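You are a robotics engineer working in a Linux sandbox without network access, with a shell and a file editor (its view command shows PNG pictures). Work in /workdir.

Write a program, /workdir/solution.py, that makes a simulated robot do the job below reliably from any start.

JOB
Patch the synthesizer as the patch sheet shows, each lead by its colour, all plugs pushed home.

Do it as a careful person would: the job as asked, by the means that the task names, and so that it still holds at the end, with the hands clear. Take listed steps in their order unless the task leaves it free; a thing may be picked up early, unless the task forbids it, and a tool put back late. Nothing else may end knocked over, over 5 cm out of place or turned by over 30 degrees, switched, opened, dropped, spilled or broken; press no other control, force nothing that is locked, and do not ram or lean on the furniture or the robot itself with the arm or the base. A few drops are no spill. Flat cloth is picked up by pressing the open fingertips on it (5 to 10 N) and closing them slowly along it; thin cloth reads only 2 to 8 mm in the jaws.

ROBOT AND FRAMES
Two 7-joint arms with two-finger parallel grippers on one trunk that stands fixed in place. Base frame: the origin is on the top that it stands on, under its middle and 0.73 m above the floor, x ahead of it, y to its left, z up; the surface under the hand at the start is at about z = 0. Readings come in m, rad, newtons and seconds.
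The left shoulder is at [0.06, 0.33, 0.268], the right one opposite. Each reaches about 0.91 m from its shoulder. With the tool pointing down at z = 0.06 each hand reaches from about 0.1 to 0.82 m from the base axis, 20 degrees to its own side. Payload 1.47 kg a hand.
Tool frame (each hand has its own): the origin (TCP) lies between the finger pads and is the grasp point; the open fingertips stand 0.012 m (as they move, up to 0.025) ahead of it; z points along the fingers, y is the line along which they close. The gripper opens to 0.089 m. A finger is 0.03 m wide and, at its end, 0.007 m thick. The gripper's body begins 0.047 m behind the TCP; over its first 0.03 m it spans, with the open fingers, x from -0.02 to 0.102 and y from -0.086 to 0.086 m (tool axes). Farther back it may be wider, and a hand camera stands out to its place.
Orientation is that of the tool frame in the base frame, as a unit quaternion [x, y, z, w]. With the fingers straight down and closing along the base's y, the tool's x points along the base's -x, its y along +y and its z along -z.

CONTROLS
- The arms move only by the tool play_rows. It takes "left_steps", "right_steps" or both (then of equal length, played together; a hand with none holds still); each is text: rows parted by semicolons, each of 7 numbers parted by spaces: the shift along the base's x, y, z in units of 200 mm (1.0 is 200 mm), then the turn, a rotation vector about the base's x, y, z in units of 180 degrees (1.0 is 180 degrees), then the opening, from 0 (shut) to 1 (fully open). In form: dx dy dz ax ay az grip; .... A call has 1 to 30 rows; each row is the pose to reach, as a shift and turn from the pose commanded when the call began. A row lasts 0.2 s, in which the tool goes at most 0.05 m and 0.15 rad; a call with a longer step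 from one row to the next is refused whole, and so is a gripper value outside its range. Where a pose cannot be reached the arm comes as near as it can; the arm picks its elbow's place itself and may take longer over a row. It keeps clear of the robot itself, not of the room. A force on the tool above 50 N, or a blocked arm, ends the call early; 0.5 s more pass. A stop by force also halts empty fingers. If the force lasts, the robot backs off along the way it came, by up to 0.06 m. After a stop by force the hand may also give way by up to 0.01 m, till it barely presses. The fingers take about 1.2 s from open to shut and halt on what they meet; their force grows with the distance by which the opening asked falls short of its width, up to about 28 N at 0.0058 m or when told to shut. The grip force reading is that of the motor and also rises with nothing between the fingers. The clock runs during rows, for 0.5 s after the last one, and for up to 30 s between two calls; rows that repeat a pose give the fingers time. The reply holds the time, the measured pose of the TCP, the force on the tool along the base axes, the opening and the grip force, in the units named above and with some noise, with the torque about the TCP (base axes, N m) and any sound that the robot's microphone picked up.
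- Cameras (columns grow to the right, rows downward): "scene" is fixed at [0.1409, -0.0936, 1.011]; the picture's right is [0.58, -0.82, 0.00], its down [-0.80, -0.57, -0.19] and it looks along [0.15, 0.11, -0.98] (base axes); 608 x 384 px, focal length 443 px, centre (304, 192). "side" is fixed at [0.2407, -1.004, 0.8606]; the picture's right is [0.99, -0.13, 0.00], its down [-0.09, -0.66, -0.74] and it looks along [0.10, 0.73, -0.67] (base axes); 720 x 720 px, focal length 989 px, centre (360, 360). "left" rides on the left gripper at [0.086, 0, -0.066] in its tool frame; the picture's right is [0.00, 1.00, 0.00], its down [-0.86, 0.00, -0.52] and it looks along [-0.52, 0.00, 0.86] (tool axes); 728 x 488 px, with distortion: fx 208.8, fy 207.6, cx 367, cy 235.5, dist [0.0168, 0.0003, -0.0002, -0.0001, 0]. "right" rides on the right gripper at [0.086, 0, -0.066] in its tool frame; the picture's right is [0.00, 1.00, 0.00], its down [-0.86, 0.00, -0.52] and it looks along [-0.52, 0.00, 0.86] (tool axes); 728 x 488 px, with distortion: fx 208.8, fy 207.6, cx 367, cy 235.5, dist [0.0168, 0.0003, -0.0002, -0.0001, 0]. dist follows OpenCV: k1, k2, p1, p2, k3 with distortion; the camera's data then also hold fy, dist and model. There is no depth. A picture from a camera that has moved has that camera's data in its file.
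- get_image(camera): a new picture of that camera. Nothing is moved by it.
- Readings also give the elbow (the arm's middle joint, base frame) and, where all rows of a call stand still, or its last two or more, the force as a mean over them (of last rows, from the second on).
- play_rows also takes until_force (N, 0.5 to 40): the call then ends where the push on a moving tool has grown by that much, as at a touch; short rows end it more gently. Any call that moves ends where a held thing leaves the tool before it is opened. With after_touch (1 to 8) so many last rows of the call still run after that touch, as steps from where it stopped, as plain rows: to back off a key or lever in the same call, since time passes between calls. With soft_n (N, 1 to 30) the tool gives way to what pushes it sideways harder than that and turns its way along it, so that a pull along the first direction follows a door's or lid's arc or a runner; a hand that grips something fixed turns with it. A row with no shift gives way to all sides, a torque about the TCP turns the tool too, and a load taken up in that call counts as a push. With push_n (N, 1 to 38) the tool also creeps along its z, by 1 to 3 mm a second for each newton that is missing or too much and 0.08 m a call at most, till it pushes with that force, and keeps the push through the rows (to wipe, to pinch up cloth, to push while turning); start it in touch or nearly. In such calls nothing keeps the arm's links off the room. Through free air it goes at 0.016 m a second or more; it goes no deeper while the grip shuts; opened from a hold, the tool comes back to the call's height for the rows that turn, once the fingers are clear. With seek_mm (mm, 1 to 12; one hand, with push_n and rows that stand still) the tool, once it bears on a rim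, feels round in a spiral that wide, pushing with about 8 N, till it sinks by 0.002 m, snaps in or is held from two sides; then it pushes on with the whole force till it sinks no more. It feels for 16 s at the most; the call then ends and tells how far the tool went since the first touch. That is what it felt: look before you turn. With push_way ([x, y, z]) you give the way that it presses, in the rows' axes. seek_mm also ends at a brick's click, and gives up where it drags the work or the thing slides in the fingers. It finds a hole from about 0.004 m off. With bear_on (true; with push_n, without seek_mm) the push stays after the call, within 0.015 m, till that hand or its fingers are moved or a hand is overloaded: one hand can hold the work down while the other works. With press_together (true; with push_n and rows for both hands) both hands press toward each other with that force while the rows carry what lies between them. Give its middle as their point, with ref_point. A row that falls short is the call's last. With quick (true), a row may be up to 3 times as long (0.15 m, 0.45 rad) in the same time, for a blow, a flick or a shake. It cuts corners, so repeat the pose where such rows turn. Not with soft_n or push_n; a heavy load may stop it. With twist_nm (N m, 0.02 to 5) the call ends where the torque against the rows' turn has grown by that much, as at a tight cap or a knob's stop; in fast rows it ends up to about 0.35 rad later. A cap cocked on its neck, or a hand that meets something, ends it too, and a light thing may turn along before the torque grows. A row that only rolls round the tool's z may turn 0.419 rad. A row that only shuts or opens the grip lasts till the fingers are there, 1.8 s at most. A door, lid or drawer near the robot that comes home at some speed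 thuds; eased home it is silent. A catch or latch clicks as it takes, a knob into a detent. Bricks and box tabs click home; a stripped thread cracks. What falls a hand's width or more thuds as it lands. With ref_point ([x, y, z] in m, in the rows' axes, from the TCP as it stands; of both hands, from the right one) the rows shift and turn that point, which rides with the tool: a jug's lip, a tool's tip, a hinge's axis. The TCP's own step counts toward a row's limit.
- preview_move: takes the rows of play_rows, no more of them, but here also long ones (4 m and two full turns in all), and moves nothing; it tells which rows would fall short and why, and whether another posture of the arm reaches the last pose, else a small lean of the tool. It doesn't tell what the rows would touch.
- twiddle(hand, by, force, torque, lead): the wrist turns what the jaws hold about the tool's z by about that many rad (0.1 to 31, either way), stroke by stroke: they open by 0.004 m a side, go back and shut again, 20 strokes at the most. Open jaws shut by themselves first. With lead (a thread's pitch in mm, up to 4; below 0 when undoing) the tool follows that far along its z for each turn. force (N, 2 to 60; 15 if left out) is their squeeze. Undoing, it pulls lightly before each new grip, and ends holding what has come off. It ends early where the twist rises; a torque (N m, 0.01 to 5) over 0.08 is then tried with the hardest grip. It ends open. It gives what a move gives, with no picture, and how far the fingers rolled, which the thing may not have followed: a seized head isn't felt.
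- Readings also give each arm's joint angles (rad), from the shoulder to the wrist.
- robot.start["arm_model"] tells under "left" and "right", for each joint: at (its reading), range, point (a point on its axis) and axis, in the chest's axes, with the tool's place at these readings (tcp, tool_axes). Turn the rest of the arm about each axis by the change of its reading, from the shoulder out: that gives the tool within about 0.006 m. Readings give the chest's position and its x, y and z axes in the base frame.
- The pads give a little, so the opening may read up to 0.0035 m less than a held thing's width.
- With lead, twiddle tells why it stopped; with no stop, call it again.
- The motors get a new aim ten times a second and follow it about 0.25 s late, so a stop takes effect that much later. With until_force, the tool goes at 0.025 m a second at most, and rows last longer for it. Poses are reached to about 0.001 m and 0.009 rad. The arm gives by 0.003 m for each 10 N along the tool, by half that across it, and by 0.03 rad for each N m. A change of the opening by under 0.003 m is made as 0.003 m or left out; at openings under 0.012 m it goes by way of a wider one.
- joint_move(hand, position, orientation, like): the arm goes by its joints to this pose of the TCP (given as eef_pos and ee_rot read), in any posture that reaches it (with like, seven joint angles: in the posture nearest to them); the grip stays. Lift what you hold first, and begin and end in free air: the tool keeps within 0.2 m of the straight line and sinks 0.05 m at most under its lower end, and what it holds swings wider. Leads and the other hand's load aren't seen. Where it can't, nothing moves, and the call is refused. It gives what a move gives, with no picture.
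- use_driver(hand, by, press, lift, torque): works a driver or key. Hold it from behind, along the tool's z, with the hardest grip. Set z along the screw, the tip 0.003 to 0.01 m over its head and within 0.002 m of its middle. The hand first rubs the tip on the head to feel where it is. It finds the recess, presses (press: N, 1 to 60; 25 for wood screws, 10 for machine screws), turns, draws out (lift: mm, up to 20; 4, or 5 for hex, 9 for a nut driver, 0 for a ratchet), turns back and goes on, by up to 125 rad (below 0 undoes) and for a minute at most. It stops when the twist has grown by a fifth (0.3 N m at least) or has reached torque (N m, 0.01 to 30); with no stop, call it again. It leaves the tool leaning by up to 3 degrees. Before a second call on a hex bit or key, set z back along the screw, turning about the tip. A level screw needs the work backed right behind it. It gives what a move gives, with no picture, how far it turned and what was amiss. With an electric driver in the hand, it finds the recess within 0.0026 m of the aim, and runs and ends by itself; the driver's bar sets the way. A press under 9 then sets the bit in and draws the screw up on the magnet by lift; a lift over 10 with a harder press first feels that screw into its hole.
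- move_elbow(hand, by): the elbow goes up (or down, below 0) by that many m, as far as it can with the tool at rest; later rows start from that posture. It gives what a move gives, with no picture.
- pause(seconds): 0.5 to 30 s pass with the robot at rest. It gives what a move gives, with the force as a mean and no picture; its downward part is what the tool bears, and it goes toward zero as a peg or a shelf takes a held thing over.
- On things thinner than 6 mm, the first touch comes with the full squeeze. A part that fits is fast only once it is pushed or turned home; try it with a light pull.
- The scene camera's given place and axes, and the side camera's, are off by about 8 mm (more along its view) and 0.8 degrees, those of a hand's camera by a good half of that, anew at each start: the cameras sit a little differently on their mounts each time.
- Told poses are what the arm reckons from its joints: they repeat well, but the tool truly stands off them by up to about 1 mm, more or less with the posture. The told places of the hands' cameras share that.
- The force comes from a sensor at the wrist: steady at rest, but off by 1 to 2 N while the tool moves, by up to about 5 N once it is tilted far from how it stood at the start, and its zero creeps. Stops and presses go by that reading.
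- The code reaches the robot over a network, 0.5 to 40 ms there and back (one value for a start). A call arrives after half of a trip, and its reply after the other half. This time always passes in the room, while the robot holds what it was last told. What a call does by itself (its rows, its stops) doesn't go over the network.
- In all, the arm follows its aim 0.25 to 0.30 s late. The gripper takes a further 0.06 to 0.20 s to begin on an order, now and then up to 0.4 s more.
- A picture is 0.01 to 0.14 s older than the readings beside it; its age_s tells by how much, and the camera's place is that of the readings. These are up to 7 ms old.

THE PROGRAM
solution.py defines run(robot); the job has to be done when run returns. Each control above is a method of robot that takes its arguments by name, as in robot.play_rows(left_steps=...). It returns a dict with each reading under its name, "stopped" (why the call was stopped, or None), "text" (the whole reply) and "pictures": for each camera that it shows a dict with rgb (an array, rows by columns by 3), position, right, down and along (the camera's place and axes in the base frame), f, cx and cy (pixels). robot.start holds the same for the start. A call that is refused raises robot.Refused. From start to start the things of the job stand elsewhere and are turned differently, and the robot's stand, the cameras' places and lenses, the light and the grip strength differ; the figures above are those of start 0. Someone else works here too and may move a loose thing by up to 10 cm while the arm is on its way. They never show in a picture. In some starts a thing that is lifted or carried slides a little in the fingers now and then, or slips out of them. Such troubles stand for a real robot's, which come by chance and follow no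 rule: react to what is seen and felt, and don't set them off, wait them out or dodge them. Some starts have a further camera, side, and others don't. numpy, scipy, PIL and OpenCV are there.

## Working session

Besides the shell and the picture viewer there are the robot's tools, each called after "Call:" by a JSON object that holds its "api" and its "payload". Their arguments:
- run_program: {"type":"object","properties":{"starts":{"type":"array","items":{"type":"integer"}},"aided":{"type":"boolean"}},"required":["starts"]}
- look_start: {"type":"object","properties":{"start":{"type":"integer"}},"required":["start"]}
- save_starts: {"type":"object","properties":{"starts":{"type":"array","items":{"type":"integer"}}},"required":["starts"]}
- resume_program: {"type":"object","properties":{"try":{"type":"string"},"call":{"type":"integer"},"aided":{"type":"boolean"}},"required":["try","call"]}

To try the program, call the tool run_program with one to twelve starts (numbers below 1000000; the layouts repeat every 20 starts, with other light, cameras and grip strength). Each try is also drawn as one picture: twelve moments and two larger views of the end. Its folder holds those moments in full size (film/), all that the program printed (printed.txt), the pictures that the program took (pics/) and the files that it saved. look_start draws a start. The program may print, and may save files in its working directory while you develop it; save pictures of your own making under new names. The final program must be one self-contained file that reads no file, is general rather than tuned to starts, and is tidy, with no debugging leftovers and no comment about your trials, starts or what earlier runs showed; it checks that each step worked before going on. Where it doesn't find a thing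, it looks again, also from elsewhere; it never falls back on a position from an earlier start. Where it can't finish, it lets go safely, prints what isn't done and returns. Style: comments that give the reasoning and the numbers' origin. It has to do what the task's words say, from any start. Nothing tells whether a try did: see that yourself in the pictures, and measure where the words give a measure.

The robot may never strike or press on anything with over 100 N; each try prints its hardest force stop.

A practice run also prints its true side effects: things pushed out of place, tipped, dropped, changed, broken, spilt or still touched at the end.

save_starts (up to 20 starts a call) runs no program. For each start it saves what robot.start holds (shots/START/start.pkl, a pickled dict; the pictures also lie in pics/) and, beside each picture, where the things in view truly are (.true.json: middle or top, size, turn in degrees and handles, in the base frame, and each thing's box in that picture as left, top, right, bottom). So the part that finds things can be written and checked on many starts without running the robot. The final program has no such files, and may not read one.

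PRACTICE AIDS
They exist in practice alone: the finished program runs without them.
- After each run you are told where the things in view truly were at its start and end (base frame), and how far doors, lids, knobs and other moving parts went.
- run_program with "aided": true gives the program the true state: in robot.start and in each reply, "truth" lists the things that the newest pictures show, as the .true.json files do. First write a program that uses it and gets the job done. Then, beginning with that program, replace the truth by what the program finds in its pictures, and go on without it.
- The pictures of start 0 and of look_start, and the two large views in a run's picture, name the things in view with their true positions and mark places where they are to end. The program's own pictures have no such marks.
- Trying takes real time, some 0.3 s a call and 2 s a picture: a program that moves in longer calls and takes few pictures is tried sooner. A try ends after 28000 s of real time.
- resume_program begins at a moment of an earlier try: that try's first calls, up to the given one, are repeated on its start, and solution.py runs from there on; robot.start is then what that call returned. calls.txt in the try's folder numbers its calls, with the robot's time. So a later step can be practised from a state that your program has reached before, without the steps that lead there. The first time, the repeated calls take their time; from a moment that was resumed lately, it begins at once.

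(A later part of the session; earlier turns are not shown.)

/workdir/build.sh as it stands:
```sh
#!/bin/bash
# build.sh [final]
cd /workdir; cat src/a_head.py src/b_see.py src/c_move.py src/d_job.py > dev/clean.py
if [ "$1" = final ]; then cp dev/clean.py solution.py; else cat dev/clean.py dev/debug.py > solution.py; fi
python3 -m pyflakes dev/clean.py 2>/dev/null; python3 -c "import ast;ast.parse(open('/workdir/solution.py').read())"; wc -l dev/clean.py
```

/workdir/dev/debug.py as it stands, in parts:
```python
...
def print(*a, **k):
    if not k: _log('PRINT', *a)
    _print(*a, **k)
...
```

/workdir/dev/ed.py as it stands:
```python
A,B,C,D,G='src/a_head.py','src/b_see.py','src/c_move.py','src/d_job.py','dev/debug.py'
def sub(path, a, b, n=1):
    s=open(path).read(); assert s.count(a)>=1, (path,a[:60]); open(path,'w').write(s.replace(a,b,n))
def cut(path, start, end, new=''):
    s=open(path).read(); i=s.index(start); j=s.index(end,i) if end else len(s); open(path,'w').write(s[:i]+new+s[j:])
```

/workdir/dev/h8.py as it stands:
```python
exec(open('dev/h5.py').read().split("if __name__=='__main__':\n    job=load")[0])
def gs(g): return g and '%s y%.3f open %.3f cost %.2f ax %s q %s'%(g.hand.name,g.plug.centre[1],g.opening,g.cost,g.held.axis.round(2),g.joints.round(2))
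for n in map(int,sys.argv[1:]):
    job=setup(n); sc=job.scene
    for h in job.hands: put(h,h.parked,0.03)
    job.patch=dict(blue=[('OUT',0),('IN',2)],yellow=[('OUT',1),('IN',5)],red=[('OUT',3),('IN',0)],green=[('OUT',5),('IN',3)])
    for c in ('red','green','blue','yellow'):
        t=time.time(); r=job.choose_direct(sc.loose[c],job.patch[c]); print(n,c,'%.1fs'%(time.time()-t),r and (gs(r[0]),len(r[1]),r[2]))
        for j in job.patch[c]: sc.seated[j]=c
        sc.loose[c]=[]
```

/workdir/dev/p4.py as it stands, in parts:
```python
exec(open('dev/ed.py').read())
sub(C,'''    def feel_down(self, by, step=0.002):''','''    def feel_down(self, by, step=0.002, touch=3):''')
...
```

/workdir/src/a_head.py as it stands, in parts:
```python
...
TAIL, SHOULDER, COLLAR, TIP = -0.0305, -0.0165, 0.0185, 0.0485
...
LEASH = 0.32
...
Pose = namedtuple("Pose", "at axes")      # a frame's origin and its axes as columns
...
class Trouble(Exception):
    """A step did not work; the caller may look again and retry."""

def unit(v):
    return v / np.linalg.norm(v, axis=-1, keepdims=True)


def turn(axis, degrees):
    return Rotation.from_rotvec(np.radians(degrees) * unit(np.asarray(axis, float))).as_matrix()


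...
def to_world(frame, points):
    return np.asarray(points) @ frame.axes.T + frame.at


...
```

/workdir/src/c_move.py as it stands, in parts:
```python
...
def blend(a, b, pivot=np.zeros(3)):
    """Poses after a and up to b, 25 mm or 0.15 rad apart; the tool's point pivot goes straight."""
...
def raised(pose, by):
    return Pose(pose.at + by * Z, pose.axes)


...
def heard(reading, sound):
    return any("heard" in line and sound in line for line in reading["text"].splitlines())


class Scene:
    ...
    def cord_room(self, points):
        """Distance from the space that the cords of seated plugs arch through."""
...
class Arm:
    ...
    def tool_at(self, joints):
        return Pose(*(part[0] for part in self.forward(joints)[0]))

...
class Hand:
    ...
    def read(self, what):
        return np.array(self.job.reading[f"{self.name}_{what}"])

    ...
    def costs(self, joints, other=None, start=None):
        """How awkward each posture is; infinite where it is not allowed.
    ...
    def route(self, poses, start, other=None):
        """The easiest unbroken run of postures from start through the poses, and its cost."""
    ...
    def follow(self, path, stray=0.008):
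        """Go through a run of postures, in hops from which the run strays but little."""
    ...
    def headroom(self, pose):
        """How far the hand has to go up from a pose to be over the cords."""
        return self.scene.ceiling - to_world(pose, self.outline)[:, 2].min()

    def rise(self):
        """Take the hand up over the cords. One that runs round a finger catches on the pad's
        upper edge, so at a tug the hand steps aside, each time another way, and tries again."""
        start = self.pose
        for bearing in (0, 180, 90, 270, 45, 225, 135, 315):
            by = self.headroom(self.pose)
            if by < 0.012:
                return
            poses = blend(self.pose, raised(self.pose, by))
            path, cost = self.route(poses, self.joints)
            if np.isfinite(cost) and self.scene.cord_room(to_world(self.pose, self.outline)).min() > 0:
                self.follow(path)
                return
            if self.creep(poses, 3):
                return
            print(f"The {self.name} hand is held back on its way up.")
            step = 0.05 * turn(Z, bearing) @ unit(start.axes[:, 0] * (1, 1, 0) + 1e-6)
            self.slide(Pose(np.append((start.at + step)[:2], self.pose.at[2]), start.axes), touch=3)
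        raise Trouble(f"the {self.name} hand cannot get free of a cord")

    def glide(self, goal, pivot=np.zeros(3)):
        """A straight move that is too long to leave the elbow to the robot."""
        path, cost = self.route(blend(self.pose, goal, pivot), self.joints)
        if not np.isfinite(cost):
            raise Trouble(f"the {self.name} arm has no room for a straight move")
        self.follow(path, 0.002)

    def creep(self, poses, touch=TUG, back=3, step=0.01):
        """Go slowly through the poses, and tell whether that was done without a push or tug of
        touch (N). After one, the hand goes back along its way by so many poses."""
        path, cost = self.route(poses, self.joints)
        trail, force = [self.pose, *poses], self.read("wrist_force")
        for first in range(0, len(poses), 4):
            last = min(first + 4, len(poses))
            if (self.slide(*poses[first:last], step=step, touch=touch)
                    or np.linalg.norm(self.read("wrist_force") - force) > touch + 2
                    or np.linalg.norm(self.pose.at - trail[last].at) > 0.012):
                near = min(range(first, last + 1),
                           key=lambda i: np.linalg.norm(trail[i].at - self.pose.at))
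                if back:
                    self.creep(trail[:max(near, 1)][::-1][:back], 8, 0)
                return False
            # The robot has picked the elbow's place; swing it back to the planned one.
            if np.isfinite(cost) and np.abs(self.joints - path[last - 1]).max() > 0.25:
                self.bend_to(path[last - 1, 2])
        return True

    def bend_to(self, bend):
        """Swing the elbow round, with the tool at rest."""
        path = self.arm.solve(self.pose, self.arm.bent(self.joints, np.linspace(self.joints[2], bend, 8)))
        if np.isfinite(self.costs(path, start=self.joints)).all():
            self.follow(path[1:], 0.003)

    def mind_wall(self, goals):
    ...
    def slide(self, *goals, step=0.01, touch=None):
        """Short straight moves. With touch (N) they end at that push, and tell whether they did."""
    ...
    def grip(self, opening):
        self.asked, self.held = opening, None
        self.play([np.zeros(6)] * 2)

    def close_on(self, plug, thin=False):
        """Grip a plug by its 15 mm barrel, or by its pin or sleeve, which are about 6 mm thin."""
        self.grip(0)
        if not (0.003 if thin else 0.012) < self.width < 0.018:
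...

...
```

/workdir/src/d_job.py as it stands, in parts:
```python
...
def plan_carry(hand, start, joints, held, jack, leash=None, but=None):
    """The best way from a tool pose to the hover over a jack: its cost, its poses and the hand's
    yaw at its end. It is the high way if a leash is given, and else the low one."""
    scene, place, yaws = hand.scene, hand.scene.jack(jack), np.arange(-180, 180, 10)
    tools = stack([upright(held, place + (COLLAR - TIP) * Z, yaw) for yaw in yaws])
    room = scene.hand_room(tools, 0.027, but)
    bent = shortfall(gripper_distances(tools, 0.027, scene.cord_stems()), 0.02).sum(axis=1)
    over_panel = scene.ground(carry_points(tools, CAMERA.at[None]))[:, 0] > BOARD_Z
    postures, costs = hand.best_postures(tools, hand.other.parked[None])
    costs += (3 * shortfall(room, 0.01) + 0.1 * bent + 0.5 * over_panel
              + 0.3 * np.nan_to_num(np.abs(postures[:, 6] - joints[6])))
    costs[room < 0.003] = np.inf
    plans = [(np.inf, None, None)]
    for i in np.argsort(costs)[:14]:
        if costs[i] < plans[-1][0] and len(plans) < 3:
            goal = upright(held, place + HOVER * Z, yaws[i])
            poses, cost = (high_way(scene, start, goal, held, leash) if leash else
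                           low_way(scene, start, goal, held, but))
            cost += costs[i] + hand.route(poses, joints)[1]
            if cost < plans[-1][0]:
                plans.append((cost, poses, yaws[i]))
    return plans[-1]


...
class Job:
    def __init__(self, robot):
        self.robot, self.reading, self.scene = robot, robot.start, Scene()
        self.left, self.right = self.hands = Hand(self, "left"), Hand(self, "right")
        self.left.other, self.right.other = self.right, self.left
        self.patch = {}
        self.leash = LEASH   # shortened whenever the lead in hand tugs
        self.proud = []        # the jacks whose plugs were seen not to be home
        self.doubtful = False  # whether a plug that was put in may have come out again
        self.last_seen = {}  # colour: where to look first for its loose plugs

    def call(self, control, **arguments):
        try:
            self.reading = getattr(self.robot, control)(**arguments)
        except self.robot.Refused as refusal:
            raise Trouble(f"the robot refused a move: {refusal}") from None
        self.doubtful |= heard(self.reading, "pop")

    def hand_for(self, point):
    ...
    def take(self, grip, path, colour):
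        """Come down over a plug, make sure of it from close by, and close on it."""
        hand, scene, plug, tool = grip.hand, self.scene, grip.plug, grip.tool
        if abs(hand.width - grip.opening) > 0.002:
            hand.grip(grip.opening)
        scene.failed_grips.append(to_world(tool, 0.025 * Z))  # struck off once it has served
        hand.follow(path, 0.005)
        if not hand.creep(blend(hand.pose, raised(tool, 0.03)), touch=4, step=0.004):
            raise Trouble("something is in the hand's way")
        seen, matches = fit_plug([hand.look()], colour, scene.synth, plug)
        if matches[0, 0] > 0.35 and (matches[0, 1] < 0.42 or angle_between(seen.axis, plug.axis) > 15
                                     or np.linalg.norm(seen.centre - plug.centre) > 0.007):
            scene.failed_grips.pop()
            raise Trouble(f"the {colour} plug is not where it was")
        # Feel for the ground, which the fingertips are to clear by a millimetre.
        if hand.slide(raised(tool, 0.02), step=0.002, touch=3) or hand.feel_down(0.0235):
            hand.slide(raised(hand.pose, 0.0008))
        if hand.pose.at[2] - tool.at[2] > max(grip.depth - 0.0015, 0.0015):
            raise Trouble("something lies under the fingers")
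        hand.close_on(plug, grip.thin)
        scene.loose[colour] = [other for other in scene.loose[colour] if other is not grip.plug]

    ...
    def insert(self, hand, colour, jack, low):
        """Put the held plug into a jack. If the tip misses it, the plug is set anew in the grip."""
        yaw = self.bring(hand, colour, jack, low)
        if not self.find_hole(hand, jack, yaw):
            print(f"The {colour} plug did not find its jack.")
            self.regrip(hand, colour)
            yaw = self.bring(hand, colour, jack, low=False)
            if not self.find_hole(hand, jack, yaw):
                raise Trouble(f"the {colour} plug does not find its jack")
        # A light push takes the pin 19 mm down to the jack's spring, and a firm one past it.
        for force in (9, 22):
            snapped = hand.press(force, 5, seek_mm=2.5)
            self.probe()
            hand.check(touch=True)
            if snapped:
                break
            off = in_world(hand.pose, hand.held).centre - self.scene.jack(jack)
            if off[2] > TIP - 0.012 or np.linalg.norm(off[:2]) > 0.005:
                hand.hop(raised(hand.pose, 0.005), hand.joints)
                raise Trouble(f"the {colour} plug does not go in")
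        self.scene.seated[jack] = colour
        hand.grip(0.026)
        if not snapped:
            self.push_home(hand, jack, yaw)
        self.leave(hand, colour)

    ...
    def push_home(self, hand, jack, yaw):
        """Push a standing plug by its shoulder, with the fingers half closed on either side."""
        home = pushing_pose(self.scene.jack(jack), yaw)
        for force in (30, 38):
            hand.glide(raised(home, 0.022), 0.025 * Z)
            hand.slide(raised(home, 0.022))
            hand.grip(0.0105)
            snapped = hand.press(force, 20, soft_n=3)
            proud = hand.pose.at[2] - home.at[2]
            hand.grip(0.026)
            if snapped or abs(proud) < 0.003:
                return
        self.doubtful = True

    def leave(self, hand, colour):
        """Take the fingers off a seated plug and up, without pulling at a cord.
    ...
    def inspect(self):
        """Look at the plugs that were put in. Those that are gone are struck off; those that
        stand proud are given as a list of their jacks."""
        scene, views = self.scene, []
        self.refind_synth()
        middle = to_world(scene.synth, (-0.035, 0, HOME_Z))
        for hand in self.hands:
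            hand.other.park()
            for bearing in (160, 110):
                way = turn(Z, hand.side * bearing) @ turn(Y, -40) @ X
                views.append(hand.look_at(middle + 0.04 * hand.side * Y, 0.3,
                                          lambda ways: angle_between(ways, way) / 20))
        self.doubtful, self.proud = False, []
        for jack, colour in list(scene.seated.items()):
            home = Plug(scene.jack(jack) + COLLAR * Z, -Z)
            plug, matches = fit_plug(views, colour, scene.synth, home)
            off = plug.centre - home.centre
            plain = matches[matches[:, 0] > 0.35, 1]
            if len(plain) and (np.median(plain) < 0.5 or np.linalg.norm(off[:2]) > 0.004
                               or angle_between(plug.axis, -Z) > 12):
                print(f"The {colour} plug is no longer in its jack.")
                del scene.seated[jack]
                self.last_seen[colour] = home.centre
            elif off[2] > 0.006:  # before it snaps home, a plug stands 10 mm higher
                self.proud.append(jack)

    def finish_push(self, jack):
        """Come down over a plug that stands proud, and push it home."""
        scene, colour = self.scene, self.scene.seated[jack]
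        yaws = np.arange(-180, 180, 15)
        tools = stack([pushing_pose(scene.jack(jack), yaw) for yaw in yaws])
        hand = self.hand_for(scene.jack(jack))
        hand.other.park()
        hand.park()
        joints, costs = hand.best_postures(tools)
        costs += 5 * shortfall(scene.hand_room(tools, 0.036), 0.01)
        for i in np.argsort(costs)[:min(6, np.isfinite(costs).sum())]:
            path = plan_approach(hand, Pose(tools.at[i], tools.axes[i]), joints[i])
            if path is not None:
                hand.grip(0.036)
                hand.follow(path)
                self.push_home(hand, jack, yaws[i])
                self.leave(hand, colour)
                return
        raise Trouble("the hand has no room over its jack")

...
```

View /workdir/mine/z.png

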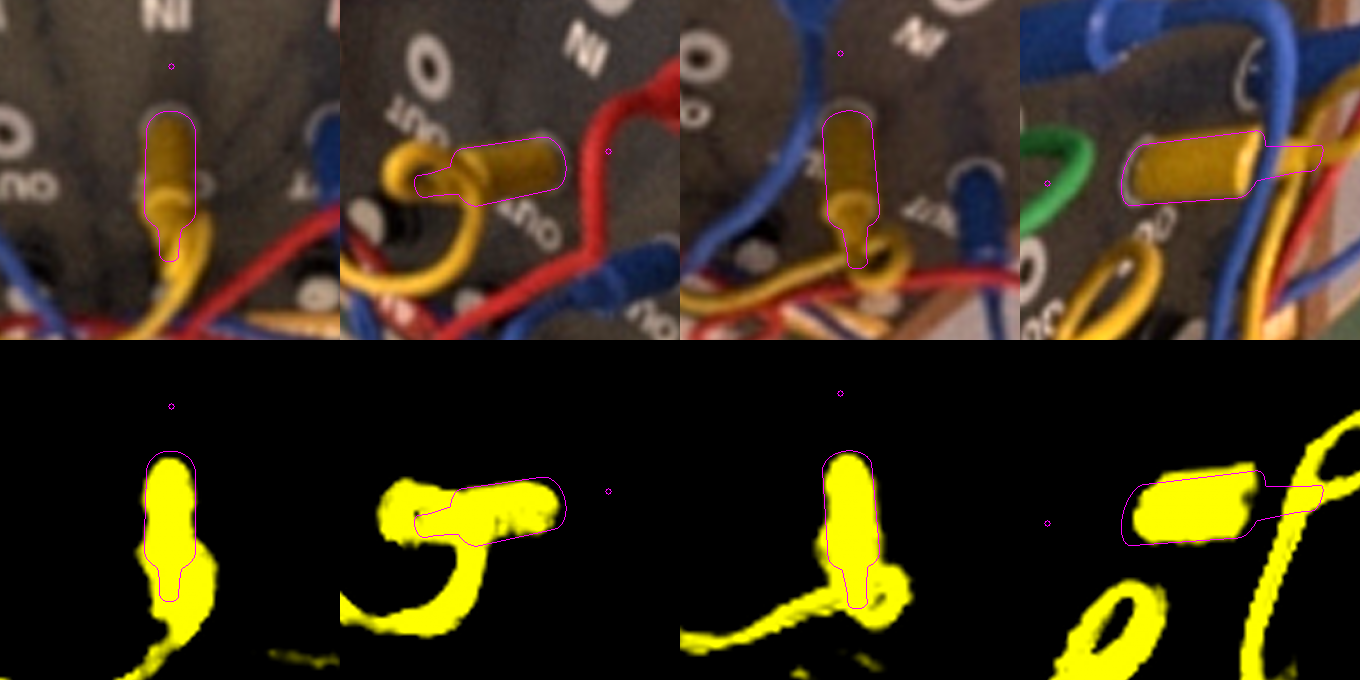

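```bash
cd /workdir && ./sg 021_start13 8 . 260 | grep -vE "^joint|^view" | sed -n '/^take/,/let_go/p' | sed -E 's/ q \[[^]]*\]//' | head -70
```

```text
take yellow
play_ l #566 t1259 [0.5603, 0.3295, 0.5722] F [-0.3, -0.3, 0.6] w 0.03 
play_ l #572 t1272 [0.2949, -0.2352, 0.0699] F [0.0, 0.0, 0.7] w 0.03 4 
<- fit_plug 0.0s ([72], 'yellow', 'c[ 0.2841 -0.2392 0.0172] ax[-0.896 -0.421 -0.143]', [[1.0, 0.96]])
play_ l #573 t1274 [0.2953, -0.2353, 0.0598] F [-0.2, 0.3, 1.1] w 0.03 3 
play_ l #574 t1277 [0.295, -0.2351, 0.0388] F [-0.1, 1.0, 2.8] w 0.03 3 [r13 TOUCH']
play_ l #575 t1278 [0.2949, -0.2348, 0.0391] F [0.2, 1.1, 2.5] w 0.03 
play_ l #576 t1280 [0.2949, -0.2346, 0.0396] F [0.0, 1.2, 2.4] w 0.0149 
<- take 17.1s c[ 0.2853 -0.2395 0.0171] ax[-0.827 -0.541 -0.152]
TRUTH [('y', [0.279, -0.245, 0.018], 144.0, 87), ('y', [0.31, -0.148, 0.076], -119.0, 0)]
regrip yellow
play_ r #577 t1281 [0.5605, -0.3301, 0.5725] F [-0.2, -1.5, -0.3] w 0.0397 
play_ l #578 t1286 [0.2948, -0.2354, 0.1391] F [-0.6, -0.8, -0.2] w 0.0149 3.5 
play_ l #579 t1291 [0.2948, -0.2343, 0.2395] F [-0.2, -0.4, -0.6] w 0.0149 3.5 
play_ l #580 t1295 [0.298, -0.2254, 0.3147] F [-0.2, -0.7, 0.0] w 0.0149 3.5 
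play_ l #582 t1299 [0.3105, -0.1873, 0.3203] F [-0.4, -0.7, 0.1] w 0.0149 3.5 
play_ l #584 t1302 [0.3255, -0.1495, 0.3243] F [-0.3, -0.6, 0.0] w 0.0149 3.5 
play_ l #585 t1305 [0.3408, -0.1125, 0.3266] F [-0.2, -0.6, 0.0] w 0.0149 3.5 
play_ l #586 t1307 [0.3488, -0.0929, 0.3559] F [-0.3, -0.4, 0.0] w 0.0149 3.5 
probe c[ 0.3545 -0.1053 0.3348] ax[-0.662 -0.512 -0.547] [('y', [0.348, -0.109, 0.332], 146.0, 61), ('y', [0.31, -0.148, 0.076], -119.0, 0)]
play_ r #593 t1319 [0.3347, -0.1337, 0.3236] F [0.1, -0.3, 0.6] w 0.0397 6 
play_ r #594 t1321 [0.3345, -0.1337, 0.3238] F [-2.0, 0.2, 1.8] w 0.0059 
play_ l #595 t1322 [0.3486, -0.0922, 0.3559] F [-0.2, -0.2, 0.2] w 0.0259 
play_ l #603 t1331 [0.3741, -0.0905, 0.3503] F [0.0, -0.3, 0.6] w 0.0259 
play_ l #604 t1333 [0.3735, -0.0912, 0.3501] F [-0.1, 0.9, 0.8] w 0.0149 
play_ r #605 t1334 [0.3348, -0.1341, 0.3237] F [-0.5, -0.5, 0.3] w 0.03 
insert yellow ('OUT', 1)
bring yellow ('OUT', 1) False
play_ l #613 t1348 [0.3717, -0.0657, 0.3304] F [0.0, -0.7, 0.6] w 0.0149 3.5 
play_ l #614 t1351 [0.37, -0.0137, 0.3456] F [-0.3, -0.7, 0.5] w 0.0149 3.5 
play_ l #615 t1354 [0.3648, 0.0405, 0.3526] F [-0.3, -0.9, -0.2] w 0.0149 3.5 
play_ l #616 t1358 [0.3648, 0.0532, 0.2738] F [-0.4, -0.4, 0.3] w 0.0149 3.5 
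play_ l #617 t1363 [0.3639, 0.0544, 0.1745] F [-0.1, -0.4, 0.7] w 0.0149 3.5 
play_ l #618 t1365 [0.3645, 0.0538, 0.15] F [-0.3, -0.8, 1.1] w 0.0149 3.5 
<- bring 22.7s 70
find_hole ('OUT', 1)
play_ l #619 t1366 [0.3644, 0.0528, 0.1387] F [-0.6, -0.3, 1.1] w 0.0149 4 
play_ l #620 t1372 [0.3643, 0.053, 0.1284] F [0.4, -0.9, -2.6] w 0.0149 8 [r24 TOUCH']
probe c[0.3641 0.0525 0.1002] ax[ 0. -0.004 -1. ] [('y', [0.365, 0.053, 0.093], -122.0, 1), ('y', [0.31, -0.148, 0.076], -119.0, 0)]
<- find_hole 8.8s True
NOTE t1380 ['the left tool went since the first touch: [-0.0021, 0.0, -0.0013]', 'stopped in row 5 (left hand): it sank and bears again, or is held from two sides; the commanded pose is now the measured one']
play_ l #621 t1380 [0.3624, 0.0524, 0.1233] F [-0.3, -0.3, 0.3] w 0.0149 ['the left tool went since the first touch: [-0.0021, 0.0, -0.0013]', 'stopped in row 5 (left hand): it sank and bears again, or is held from two si
probe c[0.3629 0.0516 0.0951] ax[ 0.025 -0.011 -1. ] [('y', [0.364, 0.052, 0.088], -122.0, 1), ('y', [0.31, -0.148, 0.076], -119.0, 0)]
<- insert TROUBLE the yellow plug does not go in [('y', [0.364, 0.052, 0.091], -121.0, 2), ('y', [0.31, -0.148, 0.076], -119.0, 0), ('g', [0.365, -0.148, 0.076], -163.0, 0), ('g', [0.31, -0.048, 0.076], -108.0, 0), ('r', [0.365, -0.048, 0.076], -88.0, 0), ('r'
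<- plug_in TROUBLE the yellow plug does not go in 
PRINT Trouble: the yellow plug does not go in.
let_go yellow
```

```bash
cd /workdir && ./sg 021_start3 5 . 200 | grep -vE "^joint|^view" | sed -n '/find_loose /,$p' | sed -E 's/ q \[[^]]*\]//' | grep -v fit_plug | head -70
```

```text
find_loose blue
<- find_loose 10.5s ['c[0.2429 0.2035 0.0176] ax[-0.978 0.056 -0.2 ]']
TRUTH [('b', [0.311, 0.059, 0.076], -70.0, 0), ('b', [0.24, 0.204, 0.018], 58.0, 80)]
choose_grip
<- choose_grip 0.2s right c[0.2429 0.2035 0.0176] ax[-0.978 0.056 -0.2 ] open 0.030 cost 2.26 held [ 0.0003 -0. 0.0167] [ 0.98 -0. 0.22]
take blue
play_ r #399 t894 [0.252, 0.2038, 0.0669] F [-0.1, 0.0, 0.3] w 0.03 4 
play_ r #400 t896 [0.2517, 0.2041, 0.0559] F [-0.2, 0.3, 0.1] w 0.03 3 
play_ r #401 t899 [0.2514, 0.2045, 0.0349] F [-0.2, -0.7, 1.1] w 0.03 3 [r13 TOUCH']
play_ r #402 t900 [0.2514, 0.2046, 0.0357] F [-0.3, 0.0, 0.5] w 0.03 
play_ r #403 t901 [0.2516, 0.2069, 0.0366] F [0.5, 3.5, 0.2] w 0.0152 
<- take 8.7s c[0.2437 0.2079 0.0175] ax[-0.959 0.192 -0.206]
TRUTH [('b', [0.311, 0.059, 0.076], -70.0, 0), ('b', [0.24, 0.208, 0.019], 48.0, 79)]
regrip blue
play_ l #404 t902 [0.56, 0.3295, 0.5723] F [-1.2, 1.0, -0.1] w 0.0399 
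play_ r #405 t905 [0.2509, 0.2066, 0.0739] F [0.0, 2.4, 0.3] w 0.0152 3.5 [r6 TOUCH']
play_ r #406 t908 [0.2525, 0.2069, 0.0374] F [-0.3, 4.0, 1.5] w 0.0152 8 
PRINT A cord has tugged at the hand.
play_ r #407 t909 [0.252, 0.2069, 0.0408] F [-0.3, 3.1, 0.2] w 0.0152 3.5 [r2 TOUCH']
play_ r #408 t910 [0.2523, 0.207, 0.0382] F [0.5, 4.9, 1.2] w 0.0152 8 
PRINT A cord has tugged at the hand.
play_ r #409 t913 [0.2519, 0.207, 0.0707] F [0.0, 4.4, -0.2] w 0.0152 3.5 [r6 TOUCH']
play_ r #410 t915 [0.2533, 0.207, 0.0398] F [-0.2, 4.4, 1.8] w 0.0152 8 
PRINT A cord has tugged at the hand.
play_ r #411 t916 [0.2533, 0.2069, 0.0394] F [-0.1, 3.7, -0.2] w 0.0152 3.5 [r1 TOUCH']
play_ r #412 t917 [0.2527, 0.2069, 0.0406] F [0.5, 6.3, -0.8] w 0.0152 8 
PRINT A cord has tugged at the hand.
play_ r #413 t922 [0.2525, 0.2055, 0.1369] F [-0.1, -0.4, 0.1] w 0.0152 3.5 
play_ r #414 t926 [0.2561, 0.2081, 0.0766] F [-1.0, -0.9, 4.5] w 0.0152 8 [r10 TOUCH']
PRINT A cord has tugged at the hand.
<- regrip TROUBLE the cord is caught 
<- plug_in TROUBLE the cord is caught 
PRINT Trouble: the cord is caught.
let_go blue
let_go blue
lay_down blue
play_ r #415 t931 [0.2557, 0.2079, 0.1697] F [-0.2, -0.7, -0.1] w 0.0152 3.5 
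play_ r #416 t936 [0.2565, 0.2077, 0.2664] F [-0.2, -0.1, -0.3] w 0.0152 3.5 
play_ r #417 t939 [0.2683, 0.2314, 0.3118] F [-0.2, -0.6, -0.1] w 0.0152 3.5 
play_ r #418 t942 [0.2972, 0.2752, 0.3116] F [-0.1, -0.3, 0.0] w 0.0152 3.5 
play_ r #419 t945 [0.332, 0.311, 0.2815] F [-0.1, -0.2, 0.1] w 0.0152 3.5 
play_ r #420 t950 [0.3303, 0.3103, 0.1812] F [-0.3, -0.5, 0.3] w 0.0152 3.5 
play_ r #421 t955 [0.3318, 0.3108, 0.0813] F [-0.2, -0.3, 0.2] w 0.0152 3.5 
play_ r #422 t957 [0.3309, 0.3109, 0.0571] F [0.0, -0.2, 0.4] w 0.0152 3.5 
play_ r #423 t960 [0.3306, 0.3108, 0.0371] F [-0.1, -0.5, 0.9] w 0.0152 3 [r13 TOUCH']
play_ r #424 t961 [0.3306, 0.3108, 0.037] F [-0.2, -0.4, 0.3] w 0.0277 
play_ r #425 t966 [0.3301, 0.3109, 0.1288] F [-0.3, -0.4, 0.5] w 0.0277 3 
play_ r #426 t970 [0.3316, 0.3105, 0.2214] F [-0.1, -0.2, 0.3] w 0.0277 3 
play_ r #427 t975 [0.3305, 0.311, 0.3116] F [-0.2, -0.2, 0.6] w 0.0277 3 
```

```bash
cd /workdir && cat > /tmp/e1.py <<'E'
exec(open('dev/ed.py').read())
# refusals
sub(A,'''def unit(v):''','''class Refusal(Trouble):
    """The robot would not make a move, and has stayed where it was."""


def unit(v):''')
sub(D,'raise Trouble(f"the robot refused','raise Refusal(f"the robot refused')
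sub(C,'''            self.follow(path[1:], 0.003)
''','''            with contextlib.suppress(Refusal):  # the tool is in its place either way
                self.follow(path[1:], 0.003)
''')
# rise
cut(C,"    def rise(self):","    def glide(",'''    def way_up(self):
        """Poses up over the cords and the postures for them, if any. At the end of its reach the
        hand has to draw back toward its parking place as it rises."""
        start, by = self.pose, self.headroom(self.pose)
        back = unit((self.arm.tool_at(self.parked).at - start.at) * (1, 1, 0))
        straight = blend(start, raised(start, by))
        for drift in (0, 0.04, 0.08, 0.14):
            poses = [Pose(pose.at + drift * i / len(straight) * back, pose.axes)
                     for i, pose in enumerate(straight)]
            path, cost = self.route(poses, self.joints)
            if np.isfinite(cost):
                return poses, path
        return straight, None

    def rise(self):
        """Take the hand up over the cords. One that runs round a finger catches on the pad's
        upper edge, so at a tug the hand steps aside, each time another way, and tries again."""
        start = self.pose
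        for bearing in (0, 180, 90, 270, 45, 225, 135, 315):
            if self.headroom(self.pose) < 0.012:
                return
            poses, path = self.way_up()
            if path is not None and self.scene.cord_room(to_world(self.pose, self.outline)).min() > 0:
                self.follow(path)
                return
            if self.creep(poses, 3):
                return
            print(f"The {self.name} hand is held back on its way up.")
            step = 0.05 * turn(Z, bearing) @ unit(start.axes[:, 0] * (1, 1, 0) + 1e-6)
            self.slide(Pose(np.append((start.at + step)[:2], self.pose.at[2]), start.axes), touch=3)
        raise Trouble(f"the {self.name} hand cannot get free of a cord")

''')
sub(C,'''        trail, force = [self.pose, *poses], self.read("wrist_force")
''','''        trail, before = [self.pose, *poses], self.read("wrist_force")
''')
sub(C,'''            if (self.slide(*poses[first:last], step=step, touch=touch)
                    or np.linalg.norm(self.read("wrist_force") - force) > touch + 2
                    or np.linalg.norm(self.pose.at - trail[last].at) > 0.012):
''','''            touched, force = self.slide(*poses[first:last], step=step, touch=touch), self.read("wrist_force")
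            # A pull may also build up over several calls, each of which measures anew.
            touched |= (np.linalg.norm(force - before) > touch + 2
                        and np.linalg.norm(force) > np.linalg.norm(before))
            if touched or np.linalg.norm(self.pose.at - trail[last].at) > 0.012:
''')
sub(D,'''            cost += costs[i] + hand.route(poses, joints)[1]
''','''            leaving = [] if leash else blend(goal, raised(goal, hand.headroom(goal)))
            cost += costs[i] + hand.route(poses + leaving, joints)[1]
''')
sub(D,'''        hand.close_on(plug, grip.thin)
''','''        free = hand.read("wrist_force")
        hand.close_on(plug, grip.thin)
        push = (hand.read("wrist_force") - free) * (1, 1, 0)
        if np.linalg.norm(push) > 2.5:  # the fingers have wedged the plug against something
            hand.slide(Pose(hand.pose.at + 0.004 * unit(push), hand.pose.axes), step=0.001, touch=4)
''')
sub(D,"            if off[2] > TIP - 0.012 or","            # The plug may sit up to 8 mm lower in the fingers than it is reckoned to.\n            if off[2] > TIP - 0.009 or")
sub(D,'''            elif off[2] > 0.006:  # before it snaps home, a plug stands 10 mm higher
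                self.proud.append(jack)''','''            # A plug stands 10 mm higher before it snaps home. Its dark lower end makes it look
            # 2 mm too high, and its own cord behind it may add as much again.
            elif off[2] > 0.007 and jack not in self.felt_home:
                self.proud.append(jack)''')
sub(D,'''                self.push_home(hand, jack, yaws[i])
''','''                if self.push_home(hand, jack, yaws[i]):
                    self.felt_home.add(jack)
''')
sub(D,'''        """Push a standing plug by its shoulder, with the fingers half closed on either side."""''','''        """Push a standing plug by its shoulder, with the fingers half closed on either side.
        Tells whether it was heard to snap or felt to be home."""''')
sub(D,'''                return
        self.doubtful = True
''','''                return True
        self.doubtful = True
        return False
''')
sub(D,'''        self.doubtful |= heard(self.reading, "pop")
''','''        if heard(self.reading, "pop"):  # the sound of a plug being pulled from its seat
            self.doubtful = True
            self.felt_home.clear()
''')
cut(D,"        self.leash = LEASH   # shortened","    def call(",'''        self.leash = LEASH      # shortened whenever the lead in hand tugs
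        self.proud = []         # the jacks whose plugs were seen not to be home
        self.felt_home = set()  # those of them that a second push has found or brought home
        self.doubtful = False   # whether a plug that was put in may have come out again
        self.last_seen = {}     # colour: where to look first for its loose plugs

''')
E
python3 /tmp/e1.py; ./build.sh; (python3 dev/h8.py 2 9 & python3 dev/h8.py 10 0; wait) | sort -s -n -k1,1 | grep -E "green|blue" | cut -c1-200
```

```text
2072 dev/clean.py
0 green 4.8s ('left y0.265 open 0.030 cost 1.85 ax [0.71 0.   0.71] q [-0.11  0.3   0.3   2.37  0.02  1.27 -2.91]', 21, ('IN', 3))
0 blue 6.6s ('left y0.214 open 0.030 cost 0.94 ax [0.57 0.   0.82] q [-0.03  0.49  0.3   2.19  0.11  1.42 -2.91]', 22, ('IN', 2))
2 green 6.7s ('right y0.207 open 0.030 cost 2.19 ax [ 0.64 -0.    0.77] q [ 0.89  1.01 -0.    1.19  0.72  1.51 -2.38]', 20, ('IN', 3))
2 blue 18.8s ('right y0.156 open 0.030 cost 2.14 ax [0.57 0.   0.82] q [ 0.83  1.02 -0.    1.21  0.65  1.66 -2.51]', 22, ('OUT', 0))
9 green 10.1s ('left y0.292 open 0.030 cost 1.85 ax [0.64 0.   0.77] q [-0.49  0.27  0.6   2.53 -0.06  1.27 -2.88]', 22, ('IN', 3))
9 blue 27.4s ('left y0.241 open 0.030 cost 0.97 ax [0.64 0.   0.77] q [-0.44  0.27  0.6   2.54  0.13  1.21 -2.88]', 21, ('OUT', 0))
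10 green 8.3s ('left y0.265 open 0.030 cost 1.86 ax [0.64 0.   0.77] q [-0.1   0.27  0.3   2.47  0.05  1.28 -2.92]', 22, ('IN', 3))
10 blue 27.8s ('right y0.214 open 0.030 cost 2.14 ax [0.57 0.   0.82] q [ 0.95  1.08 -0.    1.1   0.73  1.63 -2.41]', 21, ('OUT', 0))
```

```bash
cd /workdir && ls && wc -l src/*.py solution.py && cat build.sh && cat sm && ls -d */ | head -50
```

```text
build.sh
dev
lg
mine
mont.py
pics
pk
rs
runs
sg
shots
sm
solution.py
src
start0
   138 src/a_head.py
   396 src/b_see.py
   638 src/c_move.py
   900 src/d_job.py
  2169 solution.py
  4241 total
#!/bin/bash
# build.sh [final]
cd /workdir; cat src/a_head.py src/b_see.py src/c_move.py src/d_job.py > dev/clean.py
if [ "$1" = final ]; then cp dev/clean.py solution.py; else cat dev/clean.py dev/debug.py > solution.py; fi
python3 -m pyflakes dev/clean.py 2>/dev/null; python3 -c "import ast;ast.parse(open('/workdir/solution.py').read())"; wc -l dev/clean.py
#!/usr/bin/env python3
# sm RUN: one line per attempt
import sys,glob,re
for d in sorted(glob.glob('/workdir/runs/%s*'%sys.argv[1])):
    print('==',d.split('/')[-1],end=''); go=False
    try: L=open(d+'/log.txt').read().split('\n')
    except OSError: continue
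    for l in L:
        l=re.sub(r'^\[ *\d+\] *','',l); o=None
        if m:=re.match(r'SNAP (\d+) clock (\d+)',l): print('\n%s@%s'%m.groups(),end=' '); go=True
        elif m:=re.match(r'plug_in (\w+)',l): o=m.group(1)
        elif m:=re.match(r'<- choose_(direct|grip) \S+ \(?.?(left|right)',l): o=m.group(1)[0]+'-'+m.group(2)[0]
        elif m:=re.match(r"find_hole \('(\w+)', (\d)",l): o=''.join(m.groups())
        elif l.startswith('PRINT'): o='"'+l[6:110]+'"'
        elif l.startswith('NOTE'):
            t=re.match(r'NOTE (t\d+)',l).group(1); o=' '.join(re.findall(r"heard: ([^']*)",l)+re.findall(r"'(the \w+ \w+ leant[^']*)",l))
            if 'first touch' in l: o='s'+o
            elif 'stopped' in l: o+=' '+t+' '+re.search(r"stopped[^:]*: ([^;']*)",l).group(1)
        elif l.startswith('play_') and 'first touch' in l and 'stopped' not in l: o='x'
        elif l.startswith('SYNTH') and go: o=l[:50]
        elif re.match(r'(push_home|draw_out|lay_down|inspect|regrip|REFUSED|Traceback|\w*Error|END)',l): o=l.split()[0]
        elif m:=re.match(r'synth \d+ False',l): o=l
        if o: print(o,end=' ')
    print()
dev/
mine/
pics/
runs/
shots/
src/
start0/
```

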